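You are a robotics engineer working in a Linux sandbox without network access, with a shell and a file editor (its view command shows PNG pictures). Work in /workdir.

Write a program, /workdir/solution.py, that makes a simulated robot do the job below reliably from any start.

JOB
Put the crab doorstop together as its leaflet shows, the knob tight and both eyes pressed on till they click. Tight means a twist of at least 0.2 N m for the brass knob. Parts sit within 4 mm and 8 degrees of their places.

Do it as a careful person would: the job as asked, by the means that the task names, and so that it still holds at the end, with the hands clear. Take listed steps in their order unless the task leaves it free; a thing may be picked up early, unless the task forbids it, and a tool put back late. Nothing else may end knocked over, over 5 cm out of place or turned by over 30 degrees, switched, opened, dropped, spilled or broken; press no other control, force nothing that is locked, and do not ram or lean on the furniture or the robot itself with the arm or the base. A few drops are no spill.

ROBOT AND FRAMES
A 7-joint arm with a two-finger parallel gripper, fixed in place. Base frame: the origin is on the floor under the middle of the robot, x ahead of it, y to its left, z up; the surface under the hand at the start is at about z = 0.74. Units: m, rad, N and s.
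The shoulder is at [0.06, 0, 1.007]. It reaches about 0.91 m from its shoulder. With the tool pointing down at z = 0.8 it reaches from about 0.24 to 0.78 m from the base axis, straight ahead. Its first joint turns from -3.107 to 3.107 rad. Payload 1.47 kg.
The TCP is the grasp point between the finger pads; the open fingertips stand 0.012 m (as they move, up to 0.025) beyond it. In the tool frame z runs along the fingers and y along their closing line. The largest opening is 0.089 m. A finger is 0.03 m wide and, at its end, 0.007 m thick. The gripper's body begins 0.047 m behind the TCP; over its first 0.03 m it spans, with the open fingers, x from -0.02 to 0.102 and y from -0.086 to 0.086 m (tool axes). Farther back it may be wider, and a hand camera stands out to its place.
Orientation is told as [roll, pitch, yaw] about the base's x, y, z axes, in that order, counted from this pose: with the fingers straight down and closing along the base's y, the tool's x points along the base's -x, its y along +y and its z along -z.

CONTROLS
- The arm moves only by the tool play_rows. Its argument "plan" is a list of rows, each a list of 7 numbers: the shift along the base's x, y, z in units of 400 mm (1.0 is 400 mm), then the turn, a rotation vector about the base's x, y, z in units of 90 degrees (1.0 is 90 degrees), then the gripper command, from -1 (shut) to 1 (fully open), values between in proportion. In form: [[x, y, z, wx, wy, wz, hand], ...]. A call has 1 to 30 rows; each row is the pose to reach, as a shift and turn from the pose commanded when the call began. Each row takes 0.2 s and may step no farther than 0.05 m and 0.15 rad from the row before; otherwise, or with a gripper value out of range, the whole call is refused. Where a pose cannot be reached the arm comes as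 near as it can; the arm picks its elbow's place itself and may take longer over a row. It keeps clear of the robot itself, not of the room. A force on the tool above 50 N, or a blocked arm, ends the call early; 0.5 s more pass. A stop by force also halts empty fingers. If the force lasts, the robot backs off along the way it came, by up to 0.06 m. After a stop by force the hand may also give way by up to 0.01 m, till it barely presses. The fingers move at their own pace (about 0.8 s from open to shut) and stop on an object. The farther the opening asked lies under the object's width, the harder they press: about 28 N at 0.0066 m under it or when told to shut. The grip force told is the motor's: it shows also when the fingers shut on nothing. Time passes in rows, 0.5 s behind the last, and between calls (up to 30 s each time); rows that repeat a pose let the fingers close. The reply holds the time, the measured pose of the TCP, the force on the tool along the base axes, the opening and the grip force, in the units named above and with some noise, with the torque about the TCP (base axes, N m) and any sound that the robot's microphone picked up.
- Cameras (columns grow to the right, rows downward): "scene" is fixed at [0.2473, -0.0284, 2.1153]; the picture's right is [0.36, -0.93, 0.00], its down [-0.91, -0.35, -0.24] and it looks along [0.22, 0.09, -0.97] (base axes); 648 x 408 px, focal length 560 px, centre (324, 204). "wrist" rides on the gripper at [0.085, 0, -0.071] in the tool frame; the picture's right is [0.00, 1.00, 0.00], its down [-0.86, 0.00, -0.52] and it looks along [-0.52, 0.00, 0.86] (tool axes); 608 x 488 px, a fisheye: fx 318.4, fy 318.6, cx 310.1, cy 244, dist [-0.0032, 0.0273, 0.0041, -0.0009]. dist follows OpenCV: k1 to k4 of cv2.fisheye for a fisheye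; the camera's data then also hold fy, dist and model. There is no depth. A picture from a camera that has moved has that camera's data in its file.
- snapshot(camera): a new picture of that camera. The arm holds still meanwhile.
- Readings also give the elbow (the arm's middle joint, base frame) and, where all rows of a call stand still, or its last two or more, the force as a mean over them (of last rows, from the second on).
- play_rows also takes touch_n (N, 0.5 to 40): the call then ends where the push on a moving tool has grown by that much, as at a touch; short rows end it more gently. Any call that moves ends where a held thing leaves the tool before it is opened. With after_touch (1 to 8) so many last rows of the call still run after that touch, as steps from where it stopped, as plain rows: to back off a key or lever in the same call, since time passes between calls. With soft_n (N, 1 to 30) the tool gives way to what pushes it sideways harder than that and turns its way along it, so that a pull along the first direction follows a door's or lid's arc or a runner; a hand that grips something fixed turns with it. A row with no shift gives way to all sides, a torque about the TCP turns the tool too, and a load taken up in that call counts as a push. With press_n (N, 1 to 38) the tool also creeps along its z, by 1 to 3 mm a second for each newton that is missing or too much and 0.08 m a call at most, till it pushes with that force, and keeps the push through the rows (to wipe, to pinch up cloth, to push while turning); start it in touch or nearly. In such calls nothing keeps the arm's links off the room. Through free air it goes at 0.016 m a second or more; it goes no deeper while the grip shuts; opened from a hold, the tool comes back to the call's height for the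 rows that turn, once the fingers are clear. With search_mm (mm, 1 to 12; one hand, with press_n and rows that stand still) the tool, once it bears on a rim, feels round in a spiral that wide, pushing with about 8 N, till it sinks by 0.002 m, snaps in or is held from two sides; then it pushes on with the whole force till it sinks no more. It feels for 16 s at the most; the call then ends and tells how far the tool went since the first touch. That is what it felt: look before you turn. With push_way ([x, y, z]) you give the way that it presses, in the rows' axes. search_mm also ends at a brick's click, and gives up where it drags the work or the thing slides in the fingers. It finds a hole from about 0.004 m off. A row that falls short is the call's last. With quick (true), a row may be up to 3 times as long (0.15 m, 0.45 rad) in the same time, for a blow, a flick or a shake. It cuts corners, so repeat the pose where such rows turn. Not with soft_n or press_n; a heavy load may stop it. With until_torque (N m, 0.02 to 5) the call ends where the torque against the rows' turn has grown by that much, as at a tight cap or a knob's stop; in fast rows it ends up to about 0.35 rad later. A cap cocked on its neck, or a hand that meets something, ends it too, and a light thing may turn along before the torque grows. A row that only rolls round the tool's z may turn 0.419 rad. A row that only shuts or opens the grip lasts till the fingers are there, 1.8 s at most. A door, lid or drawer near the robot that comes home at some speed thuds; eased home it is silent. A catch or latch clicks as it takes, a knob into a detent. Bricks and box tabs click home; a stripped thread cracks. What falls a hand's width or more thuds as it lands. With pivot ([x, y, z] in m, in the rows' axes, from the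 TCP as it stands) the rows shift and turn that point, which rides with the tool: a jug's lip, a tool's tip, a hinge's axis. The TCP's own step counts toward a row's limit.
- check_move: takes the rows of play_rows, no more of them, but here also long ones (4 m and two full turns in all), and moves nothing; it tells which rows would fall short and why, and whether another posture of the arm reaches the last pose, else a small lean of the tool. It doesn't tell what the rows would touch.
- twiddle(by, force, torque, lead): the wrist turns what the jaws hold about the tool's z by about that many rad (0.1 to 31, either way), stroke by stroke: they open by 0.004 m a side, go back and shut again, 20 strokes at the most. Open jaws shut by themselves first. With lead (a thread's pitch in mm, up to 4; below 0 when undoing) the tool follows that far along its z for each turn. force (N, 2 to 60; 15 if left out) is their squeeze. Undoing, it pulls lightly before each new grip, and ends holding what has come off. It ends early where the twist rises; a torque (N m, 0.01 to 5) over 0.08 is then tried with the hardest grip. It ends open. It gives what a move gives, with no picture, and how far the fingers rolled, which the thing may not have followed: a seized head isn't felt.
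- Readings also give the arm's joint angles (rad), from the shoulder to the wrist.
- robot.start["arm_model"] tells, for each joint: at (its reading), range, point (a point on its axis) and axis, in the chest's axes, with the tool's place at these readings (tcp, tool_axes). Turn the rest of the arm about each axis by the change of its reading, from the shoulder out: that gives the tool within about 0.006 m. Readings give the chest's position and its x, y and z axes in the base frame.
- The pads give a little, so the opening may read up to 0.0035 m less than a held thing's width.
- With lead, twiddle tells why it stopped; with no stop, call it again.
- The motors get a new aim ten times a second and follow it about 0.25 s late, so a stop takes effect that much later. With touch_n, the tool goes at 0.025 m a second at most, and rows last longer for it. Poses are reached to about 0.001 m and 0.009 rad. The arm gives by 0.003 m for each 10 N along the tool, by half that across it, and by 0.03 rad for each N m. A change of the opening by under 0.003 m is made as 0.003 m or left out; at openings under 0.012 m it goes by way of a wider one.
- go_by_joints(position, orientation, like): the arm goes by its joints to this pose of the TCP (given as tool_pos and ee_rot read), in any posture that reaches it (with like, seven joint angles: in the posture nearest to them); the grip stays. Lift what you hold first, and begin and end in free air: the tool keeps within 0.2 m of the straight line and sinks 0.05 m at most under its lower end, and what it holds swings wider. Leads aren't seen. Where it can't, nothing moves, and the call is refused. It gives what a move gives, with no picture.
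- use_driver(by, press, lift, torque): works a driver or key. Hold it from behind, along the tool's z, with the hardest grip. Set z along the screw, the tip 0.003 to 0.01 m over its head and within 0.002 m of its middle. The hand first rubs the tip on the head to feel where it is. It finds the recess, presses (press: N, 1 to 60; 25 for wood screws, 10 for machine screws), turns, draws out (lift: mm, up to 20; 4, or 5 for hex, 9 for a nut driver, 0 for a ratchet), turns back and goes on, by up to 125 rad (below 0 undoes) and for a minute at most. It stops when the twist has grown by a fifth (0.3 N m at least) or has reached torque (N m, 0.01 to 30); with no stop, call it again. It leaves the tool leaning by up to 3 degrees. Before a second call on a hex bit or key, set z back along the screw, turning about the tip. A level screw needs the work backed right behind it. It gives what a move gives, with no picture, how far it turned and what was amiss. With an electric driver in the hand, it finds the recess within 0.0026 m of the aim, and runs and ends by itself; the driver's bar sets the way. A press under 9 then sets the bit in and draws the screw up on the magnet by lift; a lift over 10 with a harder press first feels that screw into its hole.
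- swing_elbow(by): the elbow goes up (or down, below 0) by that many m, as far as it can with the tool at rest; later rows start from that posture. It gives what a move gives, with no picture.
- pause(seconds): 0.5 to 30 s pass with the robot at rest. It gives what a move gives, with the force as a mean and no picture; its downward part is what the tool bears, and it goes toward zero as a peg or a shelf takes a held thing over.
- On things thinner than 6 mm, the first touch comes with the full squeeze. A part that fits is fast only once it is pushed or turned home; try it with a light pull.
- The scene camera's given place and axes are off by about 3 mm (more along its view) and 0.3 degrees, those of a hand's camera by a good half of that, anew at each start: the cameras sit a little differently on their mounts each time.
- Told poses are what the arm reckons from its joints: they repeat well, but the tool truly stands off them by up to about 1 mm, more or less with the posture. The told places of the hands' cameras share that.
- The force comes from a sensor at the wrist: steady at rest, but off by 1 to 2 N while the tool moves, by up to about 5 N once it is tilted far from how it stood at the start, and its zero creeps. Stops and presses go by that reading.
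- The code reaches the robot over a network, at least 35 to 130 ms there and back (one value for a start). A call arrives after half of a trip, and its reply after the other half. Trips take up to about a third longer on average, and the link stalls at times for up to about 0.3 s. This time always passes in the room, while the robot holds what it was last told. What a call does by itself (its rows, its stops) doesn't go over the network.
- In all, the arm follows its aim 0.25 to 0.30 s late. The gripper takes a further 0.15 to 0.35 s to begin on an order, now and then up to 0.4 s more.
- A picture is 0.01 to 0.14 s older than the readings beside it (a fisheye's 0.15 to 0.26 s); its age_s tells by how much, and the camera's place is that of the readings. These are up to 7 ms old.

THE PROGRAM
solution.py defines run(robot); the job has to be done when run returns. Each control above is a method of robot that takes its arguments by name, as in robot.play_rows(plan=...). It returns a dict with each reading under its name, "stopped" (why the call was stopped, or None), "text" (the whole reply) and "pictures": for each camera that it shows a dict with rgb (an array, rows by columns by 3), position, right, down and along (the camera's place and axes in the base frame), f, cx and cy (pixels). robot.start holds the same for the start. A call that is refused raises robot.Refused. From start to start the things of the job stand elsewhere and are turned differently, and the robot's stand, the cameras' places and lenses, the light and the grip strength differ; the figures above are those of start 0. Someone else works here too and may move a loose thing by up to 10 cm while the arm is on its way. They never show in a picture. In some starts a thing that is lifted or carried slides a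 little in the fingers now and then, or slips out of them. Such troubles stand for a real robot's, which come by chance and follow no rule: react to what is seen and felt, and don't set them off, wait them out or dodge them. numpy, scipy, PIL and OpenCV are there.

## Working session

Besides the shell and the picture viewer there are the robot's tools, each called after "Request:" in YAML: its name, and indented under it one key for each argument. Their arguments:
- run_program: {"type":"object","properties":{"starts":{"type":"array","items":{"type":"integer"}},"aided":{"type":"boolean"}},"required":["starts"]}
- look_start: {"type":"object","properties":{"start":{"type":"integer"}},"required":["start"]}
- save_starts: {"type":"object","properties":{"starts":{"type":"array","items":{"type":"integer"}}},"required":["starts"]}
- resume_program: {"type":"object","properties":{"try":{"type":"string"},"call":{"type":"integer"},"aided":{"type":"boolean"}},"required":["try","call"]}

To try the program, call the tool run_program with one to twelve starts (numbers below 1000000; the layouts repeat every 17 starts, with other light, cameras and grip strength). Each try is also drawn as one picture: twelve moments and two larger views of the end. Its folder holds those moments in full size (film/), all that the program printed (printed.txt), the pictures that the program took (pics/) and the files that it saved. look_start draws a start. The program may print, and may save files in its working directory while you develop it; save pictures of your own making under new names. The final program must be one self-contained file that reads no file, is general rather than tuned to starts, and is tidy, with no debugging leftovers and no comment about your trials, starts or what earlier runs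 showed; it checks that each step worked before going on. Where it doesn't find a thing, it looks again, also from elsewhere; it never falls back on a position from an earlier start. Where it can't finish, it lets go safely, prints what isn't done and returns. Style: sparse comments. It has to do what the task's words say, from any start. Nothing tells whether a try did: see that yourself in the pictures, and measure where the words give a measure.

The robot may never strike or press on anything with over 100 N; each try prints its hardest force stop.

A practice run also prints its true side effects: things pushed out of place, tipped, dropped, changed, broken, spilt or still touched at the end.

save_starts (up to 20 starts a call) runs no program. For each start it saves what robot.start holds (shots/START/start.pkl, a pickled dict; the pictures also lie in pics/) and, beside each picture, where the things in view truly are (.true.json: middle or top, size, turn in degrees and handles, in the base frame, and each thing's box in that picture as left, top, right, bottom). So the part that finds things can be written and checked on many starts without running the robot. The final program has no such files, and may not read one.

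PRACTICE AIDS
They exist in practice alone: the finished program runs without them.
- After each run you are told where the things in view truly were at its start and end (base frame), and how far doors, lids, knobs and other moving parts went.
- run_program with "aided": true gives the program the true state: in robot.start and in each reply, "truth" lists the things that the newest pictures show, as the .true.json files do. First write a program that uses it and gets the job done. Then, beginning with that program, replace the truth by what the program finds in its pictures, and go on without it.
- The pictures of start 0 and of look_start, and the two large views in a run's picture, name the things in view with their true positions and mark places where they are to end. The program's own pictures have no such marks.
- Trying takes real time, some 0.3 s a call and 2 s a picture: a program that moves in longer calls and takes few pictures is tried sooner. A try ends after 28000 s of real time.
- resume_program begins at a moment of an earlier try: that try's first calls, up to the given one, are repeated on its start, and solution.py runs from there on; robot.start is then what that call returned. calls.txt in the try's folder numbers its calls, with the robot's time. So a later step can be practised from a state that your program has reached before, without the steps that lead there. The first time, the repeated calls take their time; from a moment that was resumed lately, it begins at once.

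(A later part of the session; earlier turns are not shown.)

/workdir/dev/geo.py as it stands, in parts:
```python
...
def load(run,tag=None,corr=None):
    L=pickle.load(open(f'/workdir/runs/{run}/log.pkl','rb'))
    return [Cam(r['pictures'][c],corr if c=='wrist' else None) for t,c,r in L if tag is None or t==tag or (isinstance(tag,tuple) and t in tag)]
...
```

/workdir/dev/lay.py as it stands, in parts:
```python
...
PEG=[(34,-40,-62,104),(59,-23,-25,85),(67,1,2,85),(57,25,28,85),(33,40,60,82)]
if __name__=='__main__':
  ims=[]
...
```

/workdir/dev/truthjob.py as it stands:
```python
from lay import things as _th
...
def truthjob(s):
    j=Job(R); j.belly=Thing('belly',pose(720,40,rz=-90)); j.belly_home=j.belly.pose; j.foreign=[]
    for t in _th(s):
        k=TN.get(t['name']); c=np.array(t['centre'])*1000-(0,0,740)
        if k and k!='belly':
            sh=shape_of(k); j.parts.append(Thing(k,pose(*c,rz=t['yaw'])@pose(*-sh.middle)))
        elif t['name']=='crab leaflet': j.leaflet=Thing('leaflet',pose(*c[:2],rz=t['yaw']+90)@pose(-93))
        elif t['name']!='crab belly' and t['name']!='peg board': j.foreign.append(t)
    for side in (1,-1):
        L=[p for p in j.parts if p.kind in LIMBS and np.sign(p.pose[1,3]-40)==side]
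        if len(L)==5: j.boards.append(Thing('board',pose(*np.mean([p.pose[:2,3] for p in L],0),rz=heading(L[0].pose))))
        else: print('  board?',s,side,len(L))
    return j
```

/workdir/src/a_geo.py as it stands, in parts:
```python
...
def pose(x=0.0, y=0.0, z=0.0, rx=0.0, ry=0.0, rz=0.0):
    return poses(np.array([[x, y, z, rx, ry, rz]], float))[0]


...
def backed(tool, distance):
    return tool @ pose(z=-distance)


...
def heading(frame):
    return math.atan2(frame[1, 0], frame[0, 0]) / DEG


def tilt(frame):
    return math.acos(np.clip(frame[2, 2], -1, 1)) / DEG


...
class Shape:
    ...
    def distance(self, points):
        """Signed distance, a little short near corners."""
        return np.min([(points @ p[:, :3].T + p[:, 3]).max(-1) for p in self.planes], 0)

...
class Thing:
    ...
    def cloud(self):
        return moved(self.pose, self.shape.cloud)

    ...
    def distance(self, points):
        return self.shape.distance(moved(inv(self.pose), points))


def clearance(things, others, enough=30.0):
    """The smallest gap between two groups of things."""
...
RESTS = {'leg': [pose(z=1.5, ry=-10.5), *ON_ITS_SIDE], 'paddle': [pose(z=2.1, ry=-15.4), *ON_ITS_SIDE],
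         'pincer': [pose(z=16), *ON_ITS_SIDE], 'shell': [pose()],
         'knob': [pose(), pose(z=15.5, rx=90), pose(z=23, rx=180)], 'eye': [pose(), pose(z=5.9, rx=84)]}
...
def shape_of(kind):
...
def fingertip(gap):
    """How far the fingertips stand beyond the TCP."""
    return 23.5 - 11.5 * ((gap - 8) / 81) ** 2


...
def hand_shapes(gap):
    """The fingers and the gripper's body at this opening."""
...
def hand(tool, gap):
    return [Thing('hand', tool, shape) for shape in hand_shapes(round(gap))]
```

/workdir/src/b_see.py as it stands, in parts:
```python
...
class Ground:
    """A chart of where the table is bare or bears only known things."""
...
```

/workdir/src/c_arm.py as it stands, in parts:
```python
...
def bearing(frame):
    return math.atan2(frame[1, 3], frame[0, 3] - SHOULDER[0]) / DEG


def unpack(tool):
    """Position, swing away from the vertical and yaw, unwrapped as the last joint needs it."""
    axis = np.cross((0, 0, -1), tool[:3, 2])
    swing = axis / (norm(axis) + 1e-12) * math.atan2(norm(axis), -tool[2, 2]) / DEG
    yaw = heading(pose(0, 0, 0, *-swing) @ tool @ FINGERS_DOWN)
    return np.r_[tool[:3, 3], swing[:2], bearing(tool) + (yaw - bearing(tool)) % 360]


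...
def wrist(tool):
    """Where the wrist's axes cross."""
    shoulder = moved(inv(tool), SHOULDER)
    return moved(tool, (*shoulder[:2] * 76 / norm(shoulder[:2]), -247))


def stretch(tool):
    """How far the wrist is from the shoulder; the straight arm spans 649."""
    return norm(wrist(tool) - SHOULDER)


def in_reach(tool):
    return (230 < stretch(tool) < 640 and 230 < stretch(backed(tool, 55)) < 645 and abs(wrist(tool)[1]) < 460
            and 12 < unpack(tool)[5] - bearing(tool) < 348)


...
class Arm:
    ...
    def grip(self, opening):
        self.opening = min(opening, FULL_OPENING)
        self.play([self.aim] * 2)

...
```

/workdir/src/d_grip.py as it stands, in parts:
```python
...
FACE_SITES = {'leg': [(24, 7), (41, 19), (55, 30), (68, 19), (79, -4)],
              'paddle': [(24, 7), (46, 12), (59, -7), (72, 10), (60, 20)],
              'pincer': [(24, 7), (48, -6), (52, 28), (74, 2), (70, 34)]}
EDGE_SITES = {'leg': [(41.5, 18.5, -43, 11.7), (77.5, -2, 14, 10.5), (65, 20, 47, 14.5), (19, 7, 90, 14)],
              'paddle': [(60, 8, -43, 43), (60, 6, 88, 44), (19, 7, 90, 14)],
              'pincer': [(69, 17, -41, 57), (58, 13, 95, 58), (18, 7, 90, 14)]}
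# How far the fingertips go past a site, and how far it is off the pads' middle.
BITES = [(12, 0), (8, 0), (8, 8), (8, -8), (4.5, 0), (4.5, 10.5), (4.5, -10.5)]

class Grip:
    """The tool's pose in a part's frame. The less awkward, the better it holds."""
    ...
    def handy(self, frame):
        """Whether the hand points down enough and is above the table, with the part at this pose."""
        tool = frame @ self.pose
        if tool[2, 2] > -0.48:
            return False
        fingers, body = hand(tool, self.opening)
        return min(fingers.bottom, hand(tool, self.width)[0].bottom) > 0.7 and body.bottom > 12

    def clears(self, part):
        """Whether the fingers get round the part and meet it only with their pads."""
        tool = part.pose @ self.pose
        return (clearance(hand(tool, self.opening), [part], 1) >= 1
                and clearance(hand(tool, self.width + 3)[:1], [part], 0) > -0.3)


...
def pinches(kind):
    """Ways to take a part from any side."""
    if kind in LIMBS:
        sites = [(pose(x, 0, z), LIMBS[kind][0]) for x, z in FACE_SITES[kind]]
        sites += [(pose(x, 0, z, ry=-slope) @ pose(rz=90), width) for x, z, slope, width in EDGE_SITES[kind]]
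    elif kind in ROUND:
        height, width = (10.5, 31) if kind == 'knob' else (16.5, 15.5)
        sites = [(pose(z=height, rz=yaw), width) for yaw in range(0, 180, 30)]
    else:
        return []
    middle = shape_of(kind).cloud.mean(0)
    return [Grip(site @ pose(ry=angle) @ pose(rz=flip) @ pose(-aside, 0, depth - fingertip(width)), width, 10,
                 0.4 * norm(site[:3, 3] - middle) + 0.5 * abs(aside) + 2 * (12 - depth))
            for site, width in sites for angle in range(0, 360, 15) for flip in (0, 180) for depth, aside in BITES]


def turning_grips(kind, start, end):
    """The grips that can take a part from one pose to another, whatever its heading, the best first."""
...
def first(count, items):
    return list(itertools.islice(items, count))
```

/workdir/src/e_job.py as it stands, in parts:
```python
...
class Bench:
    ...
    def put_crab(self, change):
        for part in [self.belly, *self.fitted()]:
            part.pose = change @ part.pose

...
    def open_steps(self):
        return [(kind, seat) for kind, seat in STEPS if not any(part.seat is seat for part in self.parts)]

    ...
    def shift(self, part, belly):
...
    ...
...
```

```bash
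        self.held.pose, self.in_hand, view.load = found.pose, inv(view.tool) @ found.pose, [found]


class Job(Bench):
    def open_steps(self):
        return [(kind, seat) for kind, seat in STEPS if not any(part.seat is seat for part in self.parts)]

    # ------------------------------------------------------------ handling

    def fits(self, part, frame, grip):
        """Whether the hand gets at the part, at this pose, with this grip."""
        tool = frame @ grip.pose
        if not (in_reach(tool) and grip.handy(frame)):
            return False
        others = self.things(part)
        for back in (0, 25, 55):
            fingers, body = hand(backed(tool, back), grip.opening)
            if clearance([fingers], others, 0.5) < 0.5 or clearance([body], others, 5) < 5:
                return False
        return all(other.distance(wrist(tool)) > 70 for other in others)

    def pick(self, part, grip):
        name = NAMES[part.kind]
        self.arm.opening = grip.opening
        clear = 55 if part.kind in LIMBS else 42
        view = self.look(backed(part.pose @ grip.pose, clear))
        found = recognise(view, part, self.things(part), ON_TABLE[:1 if part.kind in ROUND else 2])
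        if not found:
            self.lose(part)
            raise Trouble(f'the {name} is not where it was')
        part.pose = found.pose
        tool = part.pose @ grip.pose
        self.arm.steer(backed(tool, clear - 6))
        met = self.arm.feel(tool, 6, 5) and apart(self.arm.tool, tool)[0] > 3
        if not met:
            self.arm.grip(0)
        if met or abs(self.arm.gap - grip.width) > 2.5 + grip.width / 20:
            self.release(grip)
            self.lose(part)
            raise Trouble(f'the fingers did not get the {name}')
        self.held, self.hold = part, grip
        self.in_hand = inv(self.arm.tool) @ part.pose
        self.in_hand[1, 3] = inv(grip.pose)[1, 3]
        if part is not self.belly:
            self.lift(12)

    def lift(self, height):
        """Lifts the held part, or lets it go if it is caught."""
        start = self.arm.aim
        if not self.arm.lift(height, 5):
            self.check_hold()
            self.arm.feel(start, 8)
            name = NAMES[self.held.kind]
            self.let_go()
            raise Trouble(f'the {name} is caught')

    def release(self, grip):
        self.arm.grip(grip.opening)
        self.arm.move(drawn_in(backed(self.arm.aim, 40)), 15)

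    def let_go(self):
        self.held.pose = self.arm.tool @ self.in_hand
        self.held = None
        self.release(self.hold)

    def set_down(self, frame):
        """Lays the held part on the table."""
        view = self.look(raised(frame @ inv(self.in_hand), 25))
        self.check_hold()
        with contextlib.suppress(Trouble):
            self.track_held(view)
        self.arm.steer(raised(frame @ inv(self.in_hand), 12))
        self.arm.feel(raised(frame @ inv(self.in_hand), -2), 3, 2)
        self.check_hold()
        part = self.held
        self.let_go()
        part.pose = frame

    # ------------------------------------------------------------ making room

    def footprint(self, frame):
        """Per open limb seat, with the belly at this pose: the limb there and the hand that brings it."""
        return [(kind, [Thing(kind, frame @ seat), *hand(frame @ seat @ grips(kind)[0].pose, 23)])
                for kind, seat in self.open_steps() if kind in LIMBS]

    def room(self, frame, thing):
        """The gap between a thing and what is still to be built on the belly at this pose."""
        stage = ORDER.index(thing.kind) if racked(thing) else len(ORDER)
        built = [t for kind, group in self.footprint(frame) if ORDER.index(kind) <= stage for t in group]
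        return clearance(built + [self.belly.at(frame)], [thing], 10)

    def best_belly_place(self):
        movable = [part for part in self.loose() if not racked(part)]
        fixed = self.things(self.belly, *self.fitted(), *movable)
        if self.fitted() and all(self.room(self.belly.pose, t) > 0 for t in fixed):
            return self.belly.pose
        best = math.inf, None
        for shift in sorted(itertools.product(range(-60, 61, 5), repeat=2), key=norm):
            frame = pose(*shift) @ self.belly.pose
            cost = any(shift) * 0.7 + norm(shift) / 40
            if cost < best[0]:
                cost += sum(2 * max(0, 5 - self.room(frame, t)) for t in fixed)
            if cost < best[0]:
                cost += sum(self.room(frame, t) < 5 for t in movable)
                cost += 5 * max(0, 3 - clearance([t.at(pose(*shift) @ t.pose) for t in self.fitted()], fixed, 3))
                best = min(best, (cost, frame), key=lambda option: option[0])
        return best[1]

    def free_places(self, part, rest, belly):
        """Poses on bare table, away from the crab to be, the nearest first."""
        crab = [self.belly.at(belly)] + [Thing(kind, belly @ seat) for kind, seat in LIMB_SEATS]
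        gaps = self.ground.gaps(self.things(part) + crab)
        spots = Ground.SPOTS[::3, ::3].reshape(-1, 3)
        spots = spots[(spots[:, 0] > 380) & (abs(spots[:, 1]) < 400)]
        options = []
        for turn in range(-180, 180, 30):
            turned_part = part.at(pose(rz=heading(part.pose) + turn) @ rest)
            offset = turned_part.middle * (1, 1, 0)
            gap = self.ground.lookup(gaps, spots[:, None] + turned_part.cloud - offset).min(1)
            options += [(norm((at - part.middle)[:2]) + abs(turn) / 3 - 3 * min(free, 35), at - offset, turned_part.pose)
                        for at, free in zip(spots, gap) if free > 12]
        return [pose(*at) @ frame for _, at, frame in sorted(options, key=lambda option: option[0])[:3000]]

    def plan_shift(self, part, belly, ways=None):
        """A grip and a free place from which the part can go on: upright if it can be, else on its side."""
        upright = RESTS[part.kind][0]
        for rest in RESTS[part.kind]:
            if ways:
                options = [grip for grip in ways if grip.handy(rest)]
            else:
                options = first(5, (grip for grip in turning_grips(part.kind, part.pose, rest)
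                                    if self.fits(part, part.pose, grip)))
            if not options:
                continue
            onward = self.seat_grips(part) if rest is upright else first(8, turning_grips(part.kind, rest, upright))
            for grip, frame in itertools.product(options, self.free_places(part, rest, belly)):
                if (self.fits(part, pose(4) @ frame, grip) and self.room(belly, part.at(frame)) >= 10
                        and any(self.fits(part, pose(8) @ frame, then) for then in onward)):
                    return grip, frame
        return None

    def shift(self, part, belly):
        """Takes a part to a free place or, if the hand cannot get at it, one that is in the way."""
        near = [other for other in self.loose() if clearance([other], [part]) < 30]
        for candidate in sorted(near, key=lambda other: (other is not part, clearance([other], [part]))):
            plan = self.plan_shift(candidate, belly)
            if plan:
                self.pick(candidate, plan[0])
                self.set_down(plan[1])
                return
        raise Trouble(f'the hand cannot get at the {NAMES[part.kind]}')

    def slide_belly(self, frame):
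        ways = [grip for grip in grips('belly') if all(self.fits(self.belly, at, grip) for at in (self.belly.pose, frame))]
        if not ways:
            raise Trouble('the hand cannot get at the belly')
        start = self.belly.pose
        self.pick(self.belly, ways[0])
        shift = (frame - self.belly.pose)[:2, 3]
        self.arm.move(pose(*shift * (1 + 3.5 / norm(shift))) @ self.arm.aim, 4)
        self.let_go()
        self.belly.pose = start
        self.put_crab(frame @ inv(start))
        self.track_crab(self.look())

    def make_room(self):
        """Does one thing that clears the way for the limbs; tells whether any was needed."""
        if self.anchor() is not self.belly:
            return False
        frame = self.best_belly_place()
        for part in self.loose():
            if not racked(part) and self.room(frame, part) < 5:
                self.shift(part, frame)
                return True
        if apart(frame, self.belly.pose)[0] > 1:
            self.slide_belly(frame)
            return True
        return False

    # ------------------------------------------------------------ assembling

    def goal(self, kind, seat, grip):
        """Where a part has to go; a round one turned so that the camera is behind it."""
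        frame = self.belly.pose @ seat
        if kind in ROUND:
            frame = self.anchor().pose @ inv(SHELL_SEAT) @ seat @ pose(rz=-90 - heading(grip.pose @ FINGERS_DOWN))
        return frame

    def seat_grips(self, part, seats=None):
        """The grips with which the part can be put on one of its open seats."""
        seats = seats or [seat for kind, seat in self.open_steps() if kind == part.kind]
        return [grip for grip in grips(part.kind) if not (part.kind == 'knob' and grip.awkward)
                and any(self.fits(part, self.goal(part.kind, seat, grip), grip) for seat in seats)]

    def take(self, kind):
        """Picks up a part and tells its seat, or first lays one out so that it can be picked up."""
        parts = [part for part in self.loose() if part.kind == kind]
        if not parts:
            raise Trouble(f'no {NAMES[kind]} is to be seen')
        plans = []
        for part in parts:
            ways = [grip for grip in grips(kind) if tilt(part.pose) < 30 and self.fits(part, part.pose, grip)]
            options = [(seat, grip) for k, seat in self.open_steps() if k == kind and ways
                       for grip in first(1, (grip for grip in self.seat_grips(part, [seat]) if grip in ways))]
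            plans += [((racked(part), len(options), grip.awkward, norm(part.middle - (self.belly.pose @ seat)[:3, 3])),
                       part, seat, grip) for seat, grip in options]
            if not options and not racked(part) and self.plan_shift(part, self.belly.pose):
                return self.shift(part, self.belly.pose)
        if not plans:
            return self.shift(parts[0], self.belly.pose)
        _, part, seat, grip = min(plans, key=lambda plan: plan[0])
        self.pick(part, grip)
        return seat

    def lower(self, seat, aside):
        """Lowers the held part onto its seat; tells whether it went down far enough."""
        def height():
            self.check_hold()
            return (self.arm.tool @ self.in_hand)[2, 3] - goal[2, 3]

        kind = self.held.kind
        view = self.look(raised(self.goal(kind, seat, self.hold), ENTRY[kind] + 16) @ inv(self.in_hand))
        self.track_held(view)
        if kind != 'shell':
            self.track_crab(view)
        elif np.median([view.shows(limb, view.load)[1] for limb in self.fitted()]) < 0.3:
            raise Trouble('the crab is not where it was')
        goal = self.goal(kind, seat, self.hold)
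        if kind in ROUND:
            goal = goal @ pose(rz=heading(inv(goal) @ self.held.pose))
        tool = goal @ inv(self.in_hand) @ pose(*aside)
        self.arm.steer(raised(tool, ENTRY[kind] + 3))
        self.arm.sounds = ''
        self.arm.feel(raised(tool, -1.5), 5)
        if LANDING[kind] < height() < ENTRY[kind] - 0.5:
            self.arm.press(5)
        return height() < LANDING[kind]

    def tighten(self):
        """Screws the knob down; tells whether it got tight on the carapace, and else undoes it."""
        rolled, tight = self.arm.twist(58, KNOB_TORQUE)
        if tight and rolled > 20:
            return True
        self.arm.twist(-rolled - 3, 1)
        self.arm.grip(0)
        return False

    def press_home(self):
        """Presses the eye ever harder; tells whether it clicked."""
        for force in (14, 22, 30, 38):
            if 'snap' not in self.arm.sounds:
                self.arm.press(force)
        self.arm.press(1)
        return 'snap' in self.arm.sounds.rpartition('pop')[2]

    def confirm(self, part, seat):
        found = recognise(self.look(), part, self.things(part), ON_SEAT)
        if found:
            error = inv(self.belly.pose @ seat) @ found.pose
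            turn = 0 if part.kind in ROUND else abs(heading(error))
            if norm(error[:3, 3]) < 3.5 and max(tilt(error), turn) < 6:
                part.pose, part.seat = found.pose, seat
                return
        self.lose(part)
        raise Trouble(f'the {NAMES[part.kind]} is not seated')

    def mount(self, kind, seat):
        part = self.held
        fasten = {'knob': self.tighten, 'eye': self.press_home}.get(kind, lambda: True)
        for aside in ((0, 0), (0.9, 0), (-0.9, 0), (0, 0)):
            if self.lower(seat, aside) and fasten():
                break
            self.lift(16)
        else:
            raise Trouble(f'the {NAMES[kind]} does not go on')
        self.let_go()
        if kind in ROUND:
            part.pose = self.goal(kind, seat, self.hold)
        self.confirm(part, seat)

    def advance(self):
        """Fits the next part, after whatever has to be moved for it."""
        kind = self.open_steps()[0][0]
        for _ in range(12):
            seat = None if self.make_room() else self.take(kind)
            if seat is not None:
                return self.mount(kind, seat)
        raise Trouble(f'no way was found to get at the {NAMES[kind]}')

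    def withdraw(self):
        """Gets the hand up and away; a part that has got away is struck off."""
        self.arm.rest(0.5)
        if self.held and (self.arm.gap < 3 or self.held is self.belly):
            self.held.pose = self.arm.tool @ self.in_hand
            self.lose(self.held)
            self.held = None
            self.arm.grip(self.hold.opening)
        if self.arm.aim[2, 3] < 150:
            self.arm.lift(150 - self.arm.aim[2, 3], 8)
        if not self.held:
            self.arm.grip(FULL_OPENING)

    def put_away(self):
        plan = self.plan_shift(self.held, self.belly.pose, [self.hold])
        if not plan:
            raise Trouble(f'there is no free place for the {NAMES[self.held.kind]}')
        self.set_down(plan[1])

    def recover(self):
        self.withdraw()
        if not self.belly:
            return self.begin()
        self.survey()
        if self.held:
            self.put_away()

    def assemble(self):
        self.arm.unfold()
        troubles, fresh = [], False
        while len(troubles) < 8:
            try:
                if not fresh:
                    self.recover()
                if not self.open_steps():
                    return
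                self.advance()
                troubles, fresh = [], bool(self.open_steps())
            except (Trouble, self.arm.robot.Refused) as trouble:
                troubles.append(trouble)
                fresh = False
        raise troubles[-1]

    def leave(self):
        """Lays down what is held and clears the work."""
        self.withdraw()
        if self.held:
            self.put_away()
        self.travel(HOME)


def run(robot):
    job = Job(robot)
    try:
        job.assemble()
        print('The crab doorstop is together.')
    except (Trouble, robot.Refused) as trouble:
        print(f'Stopped: {trouble}. Not fitted:', ', '.join(NAMES[kind] for kind, _ in job.open_steps()))
        with contextlib.suppress(Trouble, robot.Refused):
            job.leave()
E
python - <<'E'
s=open('/workdir/src/b_see.py').read()
s=s.replace('''def spot(view, kind, rests, others):
    """Every thing of this kind in a picture from above, in one of these resting poses, with its score."""''','''def spot(view, kind, rest, others):
    """Every thing of this kind that a picture from above shows in this resting pose, with its score."""''')
s=s.replace('''    guesses = [Thing(kind, pose(rz=yaw) @ rest) for rest in rests
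               for yaw in ([0] if kind in ROUND and tilt(rest) % 180 < 1 else range(0, 360, 10))]
''','''    guesses = [Thing(kind, pose(rz=yaw) @ rest) for yaw in ([0] if kind in ROUND else range(0, 360, 10))]
''')
open('/workdir/src/b_see.py','w').write(s)
for f in ('lib.py','build.py'):
    s=open('/workdir/dev/'+f).read().replace("'d_job.py'","'d_grip.py','e_job.py'"); open('/workdir/dev/'+f,'w').write(s)
s=open('/workdir/dev/dev.py').read()
s=s.replace("f'grip(w{a.width},lean{a.lean},yaw{heading(a.pose @ FINGERS_DOWN):.0f})'","f'grip(w{a.width},awk{a.awkward:.0f},{short(a.pose)})'")
s=s.replace("'begin survey mount pick shift lower confirm best_belly_place tighten press_home stand_up recover set_down slide_belly'","'begin survey mount pick shift lower confirm tighten press_home recover set_down slide_belly look_round lose'")
s=s.replace("_look, _locate, _find_parts, _cal = Job.look, locate, Job.find_parts, calibrate","_look, _locate, _find_parts, _cal, _seek = Job.look, locate, Job.find_parts, calibrate, seek\ndef seek(views, kind, near, others):\n    r = _seek(views, kind, near, others); say('seek', kind, near, 'v', getattr(views[0], 'n', ''), short(r) or 'NONE', r and np.array([tilt(r.pose), *[v.shows(r, others)[0] for v in views]])); return r")
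s=s.replace("call=_S['calls']), f)","call=_S['calls'], joints=self.arm.reading['joint angles']), f)")
s=s.replace("('spot', 'find_parts', 'calibrate', '<listcomp>')","('spot', 'still_there', 'calibrate', '<listcomp>')")
open('/workdir/dev/dev.py','w').write(s)
s=open('/workdir/dev/truthjob.py').read()
s=s.replace("class R: start=dict(finger_gap=.089,ee_rot=[0,0,0],tool_pos=[.45,0,1])","class R: start={'finger_gap':.089,'ee_rot':[0,0,0],'tool_pos':[.45,0,1],'joint angles':[0]*7}")
open('/workdir/dev/truthjob.py','w').write(s)
E
cd dev; cat > t8.py <<'E'
exec(open("lib.py").read())
import sys
for run in sys.argv[1:]:
    V=views(run); log=pickle.load(open(f'/workdir/runs/{run}/drops.pkl','rb')); strays=[]; out=[]
    first_things=get(V[6])[1]; G=Ground([get(V[k]|{'err':V[6]['err']})[0] for k in range(3)],[t for t in first_things if t.kind!='leaflet'])
    for kind,c,n0,t in log:
        far=[get(V[n0+k])[0] for k in range(3)]; close=[get(V[n0+3+k])[0] for k in range(3)]; things=get(V[n0+3])[1]
        others=things+strays
        P=[(p,sz+2*(not G.lookup(G.known,p))) for v in far for p,sz in patches(v,kind,others)]
        near=min(P,key=lambda q:norm(q[0]-c))[0] if P else c
        th=_seek(close,kind,near,others)
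        if th is None: print(kind,'NONE'); continue
        print(f"{kind:7s} true {[round(o,1) for p,o in P if norm((p-c)[:2])<35]} false {sorted(round(o,1) for p,o in P if norm((p-c)[:2])>=35)[:4]} err {(th.middle-c).round(1)} tilt {tilt(th.pose):.0f}/{t['tilt']}")
        out.append((kind,th.pose,[(o.kind,o.pose) for o in things],[(o.kind,o.pose) for o in strays]))
        strays.append(th)
    pickle.dump((out,G.known),open(f'/tmp/{run}.pkl','wb'))
    cv2.imwrite(f'../v/{run}.png',np.uint8(np.clip(G.gaps(first_things),0,60)*3+G.known*60)[::-1,::-1])
E
(python t8.py 013_start5 013_start9 > /tmp/a.txt 2>&1 &) ; python t8.py 013_start8; sleep 75; cat /tmp/a.txt
```

```text
leg     true [0.3, 0.2, 0.3] false [] err [ 0.4 -1.5  0.1] tilt 98/97
pincer  true [0.4, 0.3, 0.3] false [] err [0.2 0.9 0.5] tilt 91/90
paddle  true [0.2, 0.4, 0.2] false [1.8] err [ 0.2 -0.2 -0.7] tilt 140/140
leg     true [0.3, 0.1, 0.4] false [2.0, 2.2] err [ 0.1 -0.2 -3. ] tilt 1/0
leg     true [0.8, 0.6, 1.5] false [0.9, 1.2, 1.8] err [ 1.  -0.3 -1.7] tilt 43/43
pincer  true [0.1, 0.3] false [] err [ 0.3 -0.2 -1.4] tilt 1/0
paddle  true [0.4, 0.1, 0.1] false [1.3] err [-0.4 -0.4 -1. ] tilt 15/15
shell   true [0.4, 0.2, 0.1] false [] err [-0.4  0.   0.4] tilt 6/6
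leg     true [0.1, 0.0, 0.1] false [] err [1.1 1.9 0.5] tilt 92/90
pincer  true [0.3, 0.4, 0.4] false [] err [-0.3 -0.6  0.4] tilt 79/79
paddle  true [0.3, 0.2] false [2.2] err [ 1.2  0.7 -0.1] tilt 52/54
leg     true [0.4, 0.1, 0.2] false [1.8, 2.0] err [ 1.4 -1.7 -0.4] tilt 92/90
eye     true [np.float32(1.3), np.float32(0.7), np.float32(0.6)] false [np.float32(0.4), 0.8, 1.0, np.float32(1.1)] err [-0.  -0.3  0.4] tilt 84/85
knob    true [0.1, 0.0, 0.8] false [] err [ 0.3 -0.   0.1] tilt 168/167
leg     true [0.2, 1.0, 1.6, 0.8] false [0.8, 1.4, 1.9, 2.0] err [ 1.3  0.9 -0.5] tilt 93/92
pincer  true [0.4, 0.3, 2.3, 0.0] false [] err [0.2 1.1 0.8] tilt 81/81
paddle  true [0.2, 0.3] false [] err [ 0.8  0.5 -1. ] tilt 1/0
shell   true [0.4, 0.2, 0.0] false [] err [ 0.3  0.5 -0.3] tilt 13/13
leg     true [0.4, 0.2, 0.0] false [] err [ 1.4  0.7 -1.1] tilt 0/0
pincer  true [0.5, 0.4, 0.3] false [] err [1.6 0.5 0.2] tilt 102/104
paddle  true [0.2, 0.1] false [2.1] err [ 1.2 -0.2  0.5] tilt 6/6
leg     true [0.8, 0.1, 0.5, 0.5] false [] err [0.8 2.7 1. ] tilt 103/104
knob    true [0.0, 0.0, 0.0] false [] err [1.  0.  0.5] tilt 0/0
leg     true [0.0, 0.0, 0.1] false [0.9, 1.0, 1.2] err [2.1 0.8 0.3] tilt 90/90
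pincer  true [0.4, 0.4] false [1.4] err [1.7 0.4 0.5] tilt 115/113
paddle  true [0.1, 0.7, 0.2] false [] err [ 1.2  1.3 -0.2] tilt 1/0
shell   true [0.2, 0.1] false [1.1] err [1.1 0.5 0.5] tilt 0/0
```

```bash
cd /workdir/dev; cat > dry.py <<'E'
exec(open("lib.py").read()); exec(open("truthjob.py").read())
say=lambda *a: None
class Dry(Job):
    log=[]
    def pick(self,part,grip): self.held,self.hold,self.in_hand=part,grip,inv(grip.pose); self.t0=180-tilt(part.pose@grip.pose); self.p0=part.pose
    def set_down(self,frame):
        g=self.hold; self.log.append(f'[{self.held.kind} t{tilt(self.p0):.0f}->{tilt(frame):.0f} to({frame[0,3]:.0f},{frame[1,3]:.0f},{heading(frame):.0f}) w{g.width} a{g.awkward:.0f} hand{self.t0:.0f}/{180-tilt(frame@g.pose):.0f}]'); self.held.pose=frame; self.held=None
    def slide_belly(self,frame): self.log.append(f'[slide {(frame-self.belly.pose)[:2,3]}]'); self.put_crab(frame@inv(self.belly.pose))
    def mount(self,kind,seat):
        self.log.append(f'{kind[:2]}{self.hold.awkward or ""}'); self.held.pose=self.belly.pose@seat; self.held.seat=seat; self.held=None
def ground(known=None,foreign=()):
    g=Ground([],[]); g.known=np.ones_like(g.known) if known is None else known
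    for t in foreign:
        c=np.array(t['centre'][:2])*1000; g.known[norm(Ground.SPOTS[...,:2]-c,axis=-1)<max(t['size'][:2])*500]=0
    return g
def drive(j,steps=99):
    j.__class__=Dry; j.log=[]; t=time.time()
    try:
        while j.open_steps() and steps: j.advance(); steps-=1
    except Trouble as e: j.log.append(f'TROUBLE {e}')
    return ' '.join(j.log)+f' {time.time()-t:.0f}s'
if __name__=='__main__':
  if sys.argv[1]=='lay':
    for s in map(int,sys.argv[2:]):
        j=truthjob(s); j.ground=ground(None,j.foreign); print(s,drive(j),flush=True)
  else:
    for run in sys.argv[1:]:
        out,known=pickle.load(open(f'/tmp/{run}.pkl','rb'))
        for kind,P,things,strays in out:
            j=Job(R); j.ground=ground(known); j.__class__=Dry; j.log=[]
            for k,T in things:
                t=Thing(k,T)
                if k=='belly': j.belly=t
                elif k=='leaflet': j.leaflet=t
                elif k=='board': j.boards.append(t)
                else: j.parts.append(t)
            p=Thing(kind,P); j.parts.append(p); t0=time.time()
            try:
                for _ in range(4):
                    j.shift(p,j.belly.pose)
                    if tilt(p.pose)<20 and p.bottom<2: break
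            except Trouble as e: j.log.append(f'TROUBLE {e}')
            print(' '.join(j.log),f'{time.time()-t0:.0f}s',flush=True)
E
(timeout 550 python dry.py lay $(seq 0 16) > /tmp/a.txt 2>&1 &) ; timeout 550 python dry.py 013_start5 013_start8 013_start9; cat /tmp/a.txt
```

```text
[shell t0->0 to(732,304,-125) w38 a7 hand7/7] TROUBLE the hand cannot get at the walking leg 1s
TROUBLE the hand cannot get at the pincer 50s
[paddle t52->15 to(675,-218,-117) w12 a5 hand37/30] 1s
[shell t0->0 to(732,304,-155) w38 a7 hand7/7] [shell t0->0 to(732,304,-155) w38 a7 hand7/7] [shell t0->0 to(732,304,-155) w38 a7 hand7/7] [shell t0->0 to(732,304,-155) w38 a7 hand7/7] 192s
TROUBLE the hand cannot get at the eye 61s
[leg t0->11 to(641,-112,145) w12 a0 hand0/10] [leg t11->11 to(641,-112,145) w12 a0 hand10/10] [leg t11->11 to(641,-112,145) w12 a0 hand10/10] [leg t11->11 to(641,-112,145) w12 a0 hand10/10] 150s
[leg t0->10 to(628,-289,56) w12 a4 hand15/4] TROUBLE the hand cannot get at the walking leg 18s
TROUBLE the hand cannot get at the pincer 48s
[paddle t1->15 to(509,357,-149) w12 a0 hand1/15] 0s
[shell t13->0 to(744,304,-53) w52 a14 hand11/14] 1s
TROUBLE the hand cannot get at the walking leg 0s
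0 [slide [10.  0.]] le le le le le le4 pa7 pa10 pi pi sh7 kn ey7 ey14 8s
1 [knob t0->0 to(744,-164,-106) w31 a7 hand7/7] le le le le le le pa4 pa7 pi pi sh21 kn ey ey21 8s
2 le le le le le le pa4 pa7 pi pi sh21 kn ey ey28 7s
3 [slide [ 25. -10.]] le le le le le7 [paddle t0->15 to(535,330,-156) w12 a0 hand0/15] TROUBLE the hand cannot get at the walking leg 104s
4 [shell t0->0 to(684,292,-121) w38 a0 hand0/0] le le le le le le pa4 pa7 pi pi sh kn ey7 ey21 10s
5 [slide [-25. -25.]] le le le le le le pa pa pi pi sh7 [knob t0->0 to(744,-152,-84) w31 a14 hand14/14] kn ey ey 15s
6 le le le le le le pa4 pa7 pi pi sh14 kn ey ey 9s
7 le le le le le le pa4 pa7 pi pi sh14 [knob t0->0 to(744,-176,-53) w31 a14 hand14/14] kn ey ey28 9s
8 [slide [20. -5.]] le le le le le4 le7 pa10 pa10 pi pi sh14 [knob t0->0 to(744,-164,-63) w31 a7 hand7/7] kn ey ey 10s
9 [slide [ 5. -5.]] le le le le le le4 pa7 pa7 pi pi sh kn ey ey14 8s
10 [slide [-5. -5.]] le le le le le le pa4 pa4 pi pi sh kn ey ey14 9s
11 [knob t0->0 to(672,-140,-102) w31 a0 hand0/0] le le le le le le pa4 pa7 pi pi sh21 kn ey ey 9s
12 le le le le le le pa4 pa7 pi pi sh kn ey7 ey14 8s
13 le le le le le le pa4 pa7 pi pi sh7 kn ey21 ey21 9s
14 le le le le le le pa4 pa7 pi pi sh14 [knob t0->0 to(684,-152,-98) w31 a21 hand0/0] kn ey7 ey21 11s
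15 le le le le le le pa4 pa7 pi pi sh14 kn ey14 ey21 9s
16 le le le le le le pa4 pa7 pi pi sh kn ey ey14 9s
```

```bash
cd /workdir/dev; cat > t11.py <<'E'
exec(open("lib.py").read())
for kind in ('leg','paddle','pincer','eye','knob'):
    U=RESTS[kind][0]
    for rest in RESTS[kind][1:]:
        P=pinches(kind); a=[g for g in P if g.handy(rest)]; b=[g for g in a if g.handy(U)]; c=[g for g in b if g.clears(Thing(kind,rest))]
        print(kind,round(tilt(rest)),len(P),len(a),len(b),len(c),[(g.width,round(g.awkward),round(180-tilt(rest@g.pose)),round(180-tilt(U@g.pose))) for g in first(6,turning_grips(kind,rest,U))], 'unclear',sorted({g.width for g in b}))
print(len(first(99,turning_grips('knob',RESTS['knob'][2],RESTS['knob'][1]))))
E
python t11.py
```

```text
leg 90 3024 49 1 0 [] unclear [11.7]
leg 90 3024 49 1 0 [] unclear [11.7]
paddle 90 2688 35 0 0 [] unclear []
paddle 90 2688 35 0 0 [] unclear []
pincer 90 2688 33 0 0 [] unclear []
pincer 90 2688 33 0 0 [] unclear []
eye 84 2016 16 0 0 [] unclear []
knob 90 2016 64 0 0 [] unclear []
knob 180 2016 312 0 0 [] unclear []
0
```

```bash
cd /workdir/dev; cat > t12.py <<'E'
exec(open("lib.py").read())
kind='eye'; U=RESTS[kind][0]; rest=RESTS[kind][1]
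for g in pinches(kind):
    t0,t1=(180-tilt(f@g.pose) for f in (rest,U))
    if max(t0,t1)<62 and g.awkward>19 and abs(g.pose[0,1])>.99:
        print(round(t0),round(t1),round(g.awkward),[[round(h.bottom,1) for h in hand(f@g.pose,g.opening)] for f in (rest,U)])
print(shape_of('eye').cloud.mean(0), [len(s.cloud) for s in hand_shapes(25)])
E
python t12.py | sed 's/np.float64//g' | head -30
```

```text
54 30 22 [[(1.6), (-27.7)], [(0.3), (58.3)]]
54 30 22 [[(-15.4), (-44.7)], [(10.8), (68.8)]]
54 30 22 [[(-15.4), (19.1)], [(10.8), (27.8)]]
54 30 22 [[(1.6), (36.1)], [(0.3), (17.3)]]
39 45 22 [[(1.7), (1.3)], [(-4.4), (41.5)]]
39 45 22 [[(-11.6), (-12.0)], [(10.5), (56.4)]]
39 45 22 [[(-11.6), (39.6)], [(10.5), (-1.6)]]
39 45 22 [[(1.7), (52.9)], [(-4.4), (-16.5)]]
24 60 22 [[(2.1), (30.6)], [(-7.6), (16.4)]]
24 60 22 [[(-6.4), (22.1)], [(10.6), (34.6)]]
24 60 22 [[(-6.4), (55.4)], [(10.6), (-29.8)]]
24 60 22 [[(2.1), (64.0)], [(-7.6), (-48.0)]]
[ 0.   -0.05 12.32] [282, 688]
```

```bash
cd /workdir; python - <<'E'
s=open('src/d_grip.py').read()
s=s.replace("BITES = [(12, 0), (8, 0), (8, 8), (8, -8), (4.5, 0), (4.5, 10.5), (4.5, -10.5)]","BITES = [(12, 0), (8, 0), (4.5, 0), (8, 8), (8, -8), (4.5, 10.5), (4.5, -10.5), (3, 12), (3, -12)]")
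s=s.replace("""        if tool[2, 2] > -0.48:
            return False
        fingers, body = hand(tool, self.opening)
        return min(fingers.bottom, hand(tool, self.width)[0].bottom) > 0.7 and body.bottom > 12
""","""        shapes = hand_shapes(round(self.width))[0], *hand_shapes(round(self.opening))
        return tool[2, 2] < -0.42 and all((shape.cloud @ tool[2, :3]).min() + tool[2, 3] > least
                                          for shape, least in zip(shapes, (0.9, 0.9, 10)))
""")
s=s.replace("else (16.5, 15.5)","else (17.2, 15.5)")
s=s.replace("""    return [Grip(site @ pose(ry=angle) @ pose(rz=flip) @ pose(-aside, 0, depth - fingertip(width)), width, 10,
                 0.4 * norm(site[:3, 3] - middle) + 0.5 * abs(aside) + 2 * (12 - depth))
            for site, width in sites for angle in range(0, 360, 15) for flip in (0, 180) for depth, aside in BITES]
""","""    turns = [pose(ry=angle) @ pose(rz=flip) for angle in range(0, 360, 6) for flip in (0, 180)]
    bites = [(site, width, pose(-aside, 0, depth - fingertip(width)),
              0.4 * norm(site[:3, 3] - middle) + 0.5 * abs(aside) + 2 * (12 - depth))
             for site, width in sites for depth, aside in BITES]
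    return [Grip(site @ turn @ bite, width, 10, awkward) for site, width, bite, awkward in bites for turn in turns]
""")
open('src/d_grip.py','w').write(s)
s=open('src/e_job.py').read()
s=s.replace("        return all(other.distance(wrist(tool)) > 70 for other in others)\n","        return all(other.distance(wrist(tool)) > 70 for other in others)\n")
open('src/e_job.py','w').write(s)
s=open('src/c_arm.py').read()
s=s.replace("""    return (230 < stretch(tool) < 640 and 230 < stretch(backed(tool, 55)) < 645 and abs(wrist(tool)[1]) < 460
            and 12 < unpack(tool)[5] - bearing(tool) < 348)
""","""    _, y, z = wrist(tool)
    return (abs(y) < 460 and z > 90 and 230 < stretch(tool) < 640 and 230 < stretch(backed(tool, 55)) < 645
            and 12 < unpack(tool)[5] - bearing(tool) < 348)
""")
open('src/c_arm.py','w').write(s)
E
cd dev; time python t11.py
```

```text
leg 90 9720 242 1 0 [] unclear [11.7]
leg 90 9720 242 1 0 [] unclear [11.7]
paddle 90 8640 188 0 0 [] unclear []
paddle 90 8640 188 0 0 [] unclear []
pincer 90 8640 184 0 0 [] unclear []
pincer 90 8640 184 0 0 [] unclear []
eye 84 6480 78 3 3 [(15.5, 26, 54, 30), (15.5, 22, 60, 24), (15.5, 26, 60, 24)] unclear [15.5]
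knob 90 6480 204 0 0 [] unclear []
knob 180 6480 972 0 0 [] unclear []
0
real	0m1.065s
user	0m1.207s
sys	0m0.040s
```

```bash
cd /workdir/dev; cat > t12.py <<'E'
exec(open("lib.py").read())
for kind,r in (('leg',1),('paddle',1),('pincer',1),('knob',1)):
  U=RESTS[kind][0]; rest=RESTS[kind][r]; L=[]
  for g in pinches(kind):
    t0,t1=(180-tilt(f@g.pose) for f in (rest,U))
    if max(t0,t1)<70:
        b=[float(round(h.bottom,1)) for f in (rest,U) for h in hand(f@g.pose,g.opening)]
        L.append((min(b[0],b[2],b[1]-9,b[3]-9),g.width,round(t0),round(t1),round(g.awkward),b))
  for w in {l[1] for l in L}:
    for l in sorted([l for l in L if l[1]==w],reverse=True)[:2]: print(kind,l[1:],)
E
python t12.py
```

```text
leg (10.5, 66, 34, 40, [2.0, 14.9, -5.7, 16.0])
leg (10.5, 66, 34, 37, [0.0, 13.0, -6.4, 15.3])
leg (11.7, 67, 40, 27, [3.1, 13.9, 6.3, 25.1])
leg (11.7, 61, 43, 27, [2.9, 24.5, 4.2, 13.4])
leg (14.5, 65, 61, 35, [2.5, 16.9, 9.8, 6.8])
leg (14.5, 65, 61, 31, [0.5, 14.9, 9.4, 6.4])
paddle (43, 67, 36, 34, [2.7, 12.6, -0.8, 24.6])
paddle (43, 67, 36, 30, [0.8, 10.6, -1.5, 23.9])
pincer (57, 67, 46, 32, [2.6, 11.6, -2.6, 16.0])
pincer (57, 67, 46, 28, [0.6, 9.6, -3.2, 15.4])
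knob (31, 24, 66, 24, [2.7, 29.9, 6.9, 19.6])
knob (31, 24, 66, 21, [1.9, 29.2, 5.0, 17.7])
```

```bash
cd /workdir/dev; cat > t12.py <<'E'
exec(open("lib.py").read())
C={'leg':[(34.5,11,-43,11.2),(37,13.5,-43,11.4),(39,15.7,-43,11.5),(41.5,18.5,-43,11.7),(45,22,-43,12),(48,25.5,-43,12),(61,23,47,14.5),(65,20,47,14.5),(69,17,47,14.5)],
 'paddle':[(58,6,-43,43.5),(60,8,-43,43),(62,10.5,-43,42),(64,13,-43,40.5)],
 'pincer':[(63,11,-41,56),(66,14,-41,56.5),(69,17,-41,57),(72,21,-41,57.5),(75,24,-41,58)]}
for kind in C:
 for site in C[kind]:
  FACE_SITES[kind]=[]; EDGE_SITES[kind]=[site]; pinches.cache_clear()
  U=RESTS[kind][0]; rest=RESTS[kind][1]; L=[]
  for g in pinches(kind):
    g.opening=g.width+7
    t0,t1=(180-tilt(f@g.pose) for f in (rest,U))
    if max(t0,t1)<72:
        b=[float(round(h.bottom,1)) for f in (rest,U) for h in hand(f@g.pose,g.opening)]
        m=min(b[0]-1,b[2]+1,b[1]-9,b[3]-9)
        if m>-3:
            t=Thing(kind,rest); L.append((m,round(t0),round(t1),b,[float(round(clearance(hand(rest@g.pose,w)[:1],[t]),1)) for w in (g.opening,g.width+3)]))
  print(kind,site,[l[1:] for l in sorted(L,key=lambda l:-min(l[0],l[4][0]-1))[:2]])
E
python t12.py
```

```text
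leg (34.5, 11, -43, 11.2) [(67, 40, [3.2, 14.0, -1.4, 16.4], [-0.5, -1.7]), (67, 40, [1.2, 12.1, -2.1, 15.8], [-1.8, -2.5])]
leg (37, 13.5, -43, 11.4) [(61, 43, [3.0, 24.7, -0.5, 7.7], [0.1, -0.5]), (61, 43, [1.0, 22.6, -1.0, 7.2], [-1.4, -1.5])]
leg (39, 15.7, -43, 11.5) [(61, 43, [3.0, 24.6, 2.0, 10.2], [-1.4, -1.5]), (61, 43, [0.9, 22.6, 1.5, 9.7], [-2.9, -2.9])]
leg (41.5, 18.5, -43, 11.7) [(61, 43, [2.9, 24.5, 4.9, 13.4], [-3.2, -3.2]), (67, 40, [1.1, 11.9, 6.3, 24.4], [-4.4, -5.6])]
leg (45, 22, -43, 12) [(37, 60, [2.8, 6.4, 2.6, 7.4], [-2.5, -2.5]), (67, 40, [2.9, 13.8, 11.0, 29.2], [-4.2, -3.9])]
leg (48, 25.5, -43, 12) [(67, 40, [0.9, 11.7, 14.4, 32.5], [-4.4, -4.0]), (37, 60, [2.7, 6.3, 6.6, 11.4], [-4.4, -3.1])]
leg (61, 23, 47, 14.5) [(71, 59, [2.7, 6.2, 14.2, 12.1], [-4.9, -4.3]), (65, 61, [0.5, 15.0, 12.4, 8.6], [-5.0, -5.2])]
leg (65, 20, 47, 14.5) [(65, 61, [2.4, 16.9, 10.6, 6.8], [-4.3, -4.1]), (65, 61, [0.4, 14.9, 10.2, 6.4], [-5.5, -4.6])]
leg (69, 17, 47, 14.5) []
paddle (58, 6, -43, 43.5) [(67, 36, [2.6, 12.6, -3.0, 22.1], [2.3, 1.0]), (67, 36, [0.7, 10.6, -3.7, 21.4], [2.1, 0.3])]
paddle (60, 8, -43, 43) [(67, 36, [2.6, 12.6, -0.5, 24.6], [3.0, 1.4]), (67, 36, [0.6, 10.6, -1.1, 23.9], [2.8, 1.0])]
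paddle (62, 10.5, -43, 42) [(67, 36, [2.5, 12.6, 2.7, 27.6], [3.1, 1.4]), (61, 40, [2.5, 23.1, 0.5, 15.5], [3.1, 1.2])]
paddle (64, 13, -43, 40.5) [(67, 36, [2.5, 12.6, 5.9, 30.7], [3.2, 1.2]), (61, 40, [2.5, 23.1, 3.7, 18.5], [3.2, 1.2])]
pincer (63, 11, -41, 56) []
pincer (66, 14, -41, 56.5) []
pincer (69, 17, -41, 57) [(67, 46, [2.4, 11.6, -2.1, 17.0], [2.7, 1.3]), (67, 46, [0.4, 9.6, -2.6, 16.4], [2.8, 1.3])]
pincer (72, 21, -41, 57.5) [(67, 46, [2.3, 11.5, 1.9, 20.9], [2.4, 0.9]), (61, 49, [2.2, 21.8, 0.0, 16.4], [2.5, 0.9])]
pincer (75, 24, -41, 58) [(67, 46, [2.2, 11.4, 4.6, 23.5], [2.8, 1.4]), (61, 49, [2.2, 21.6, 2.8, 19.0], [2.8, 1.5])]
```

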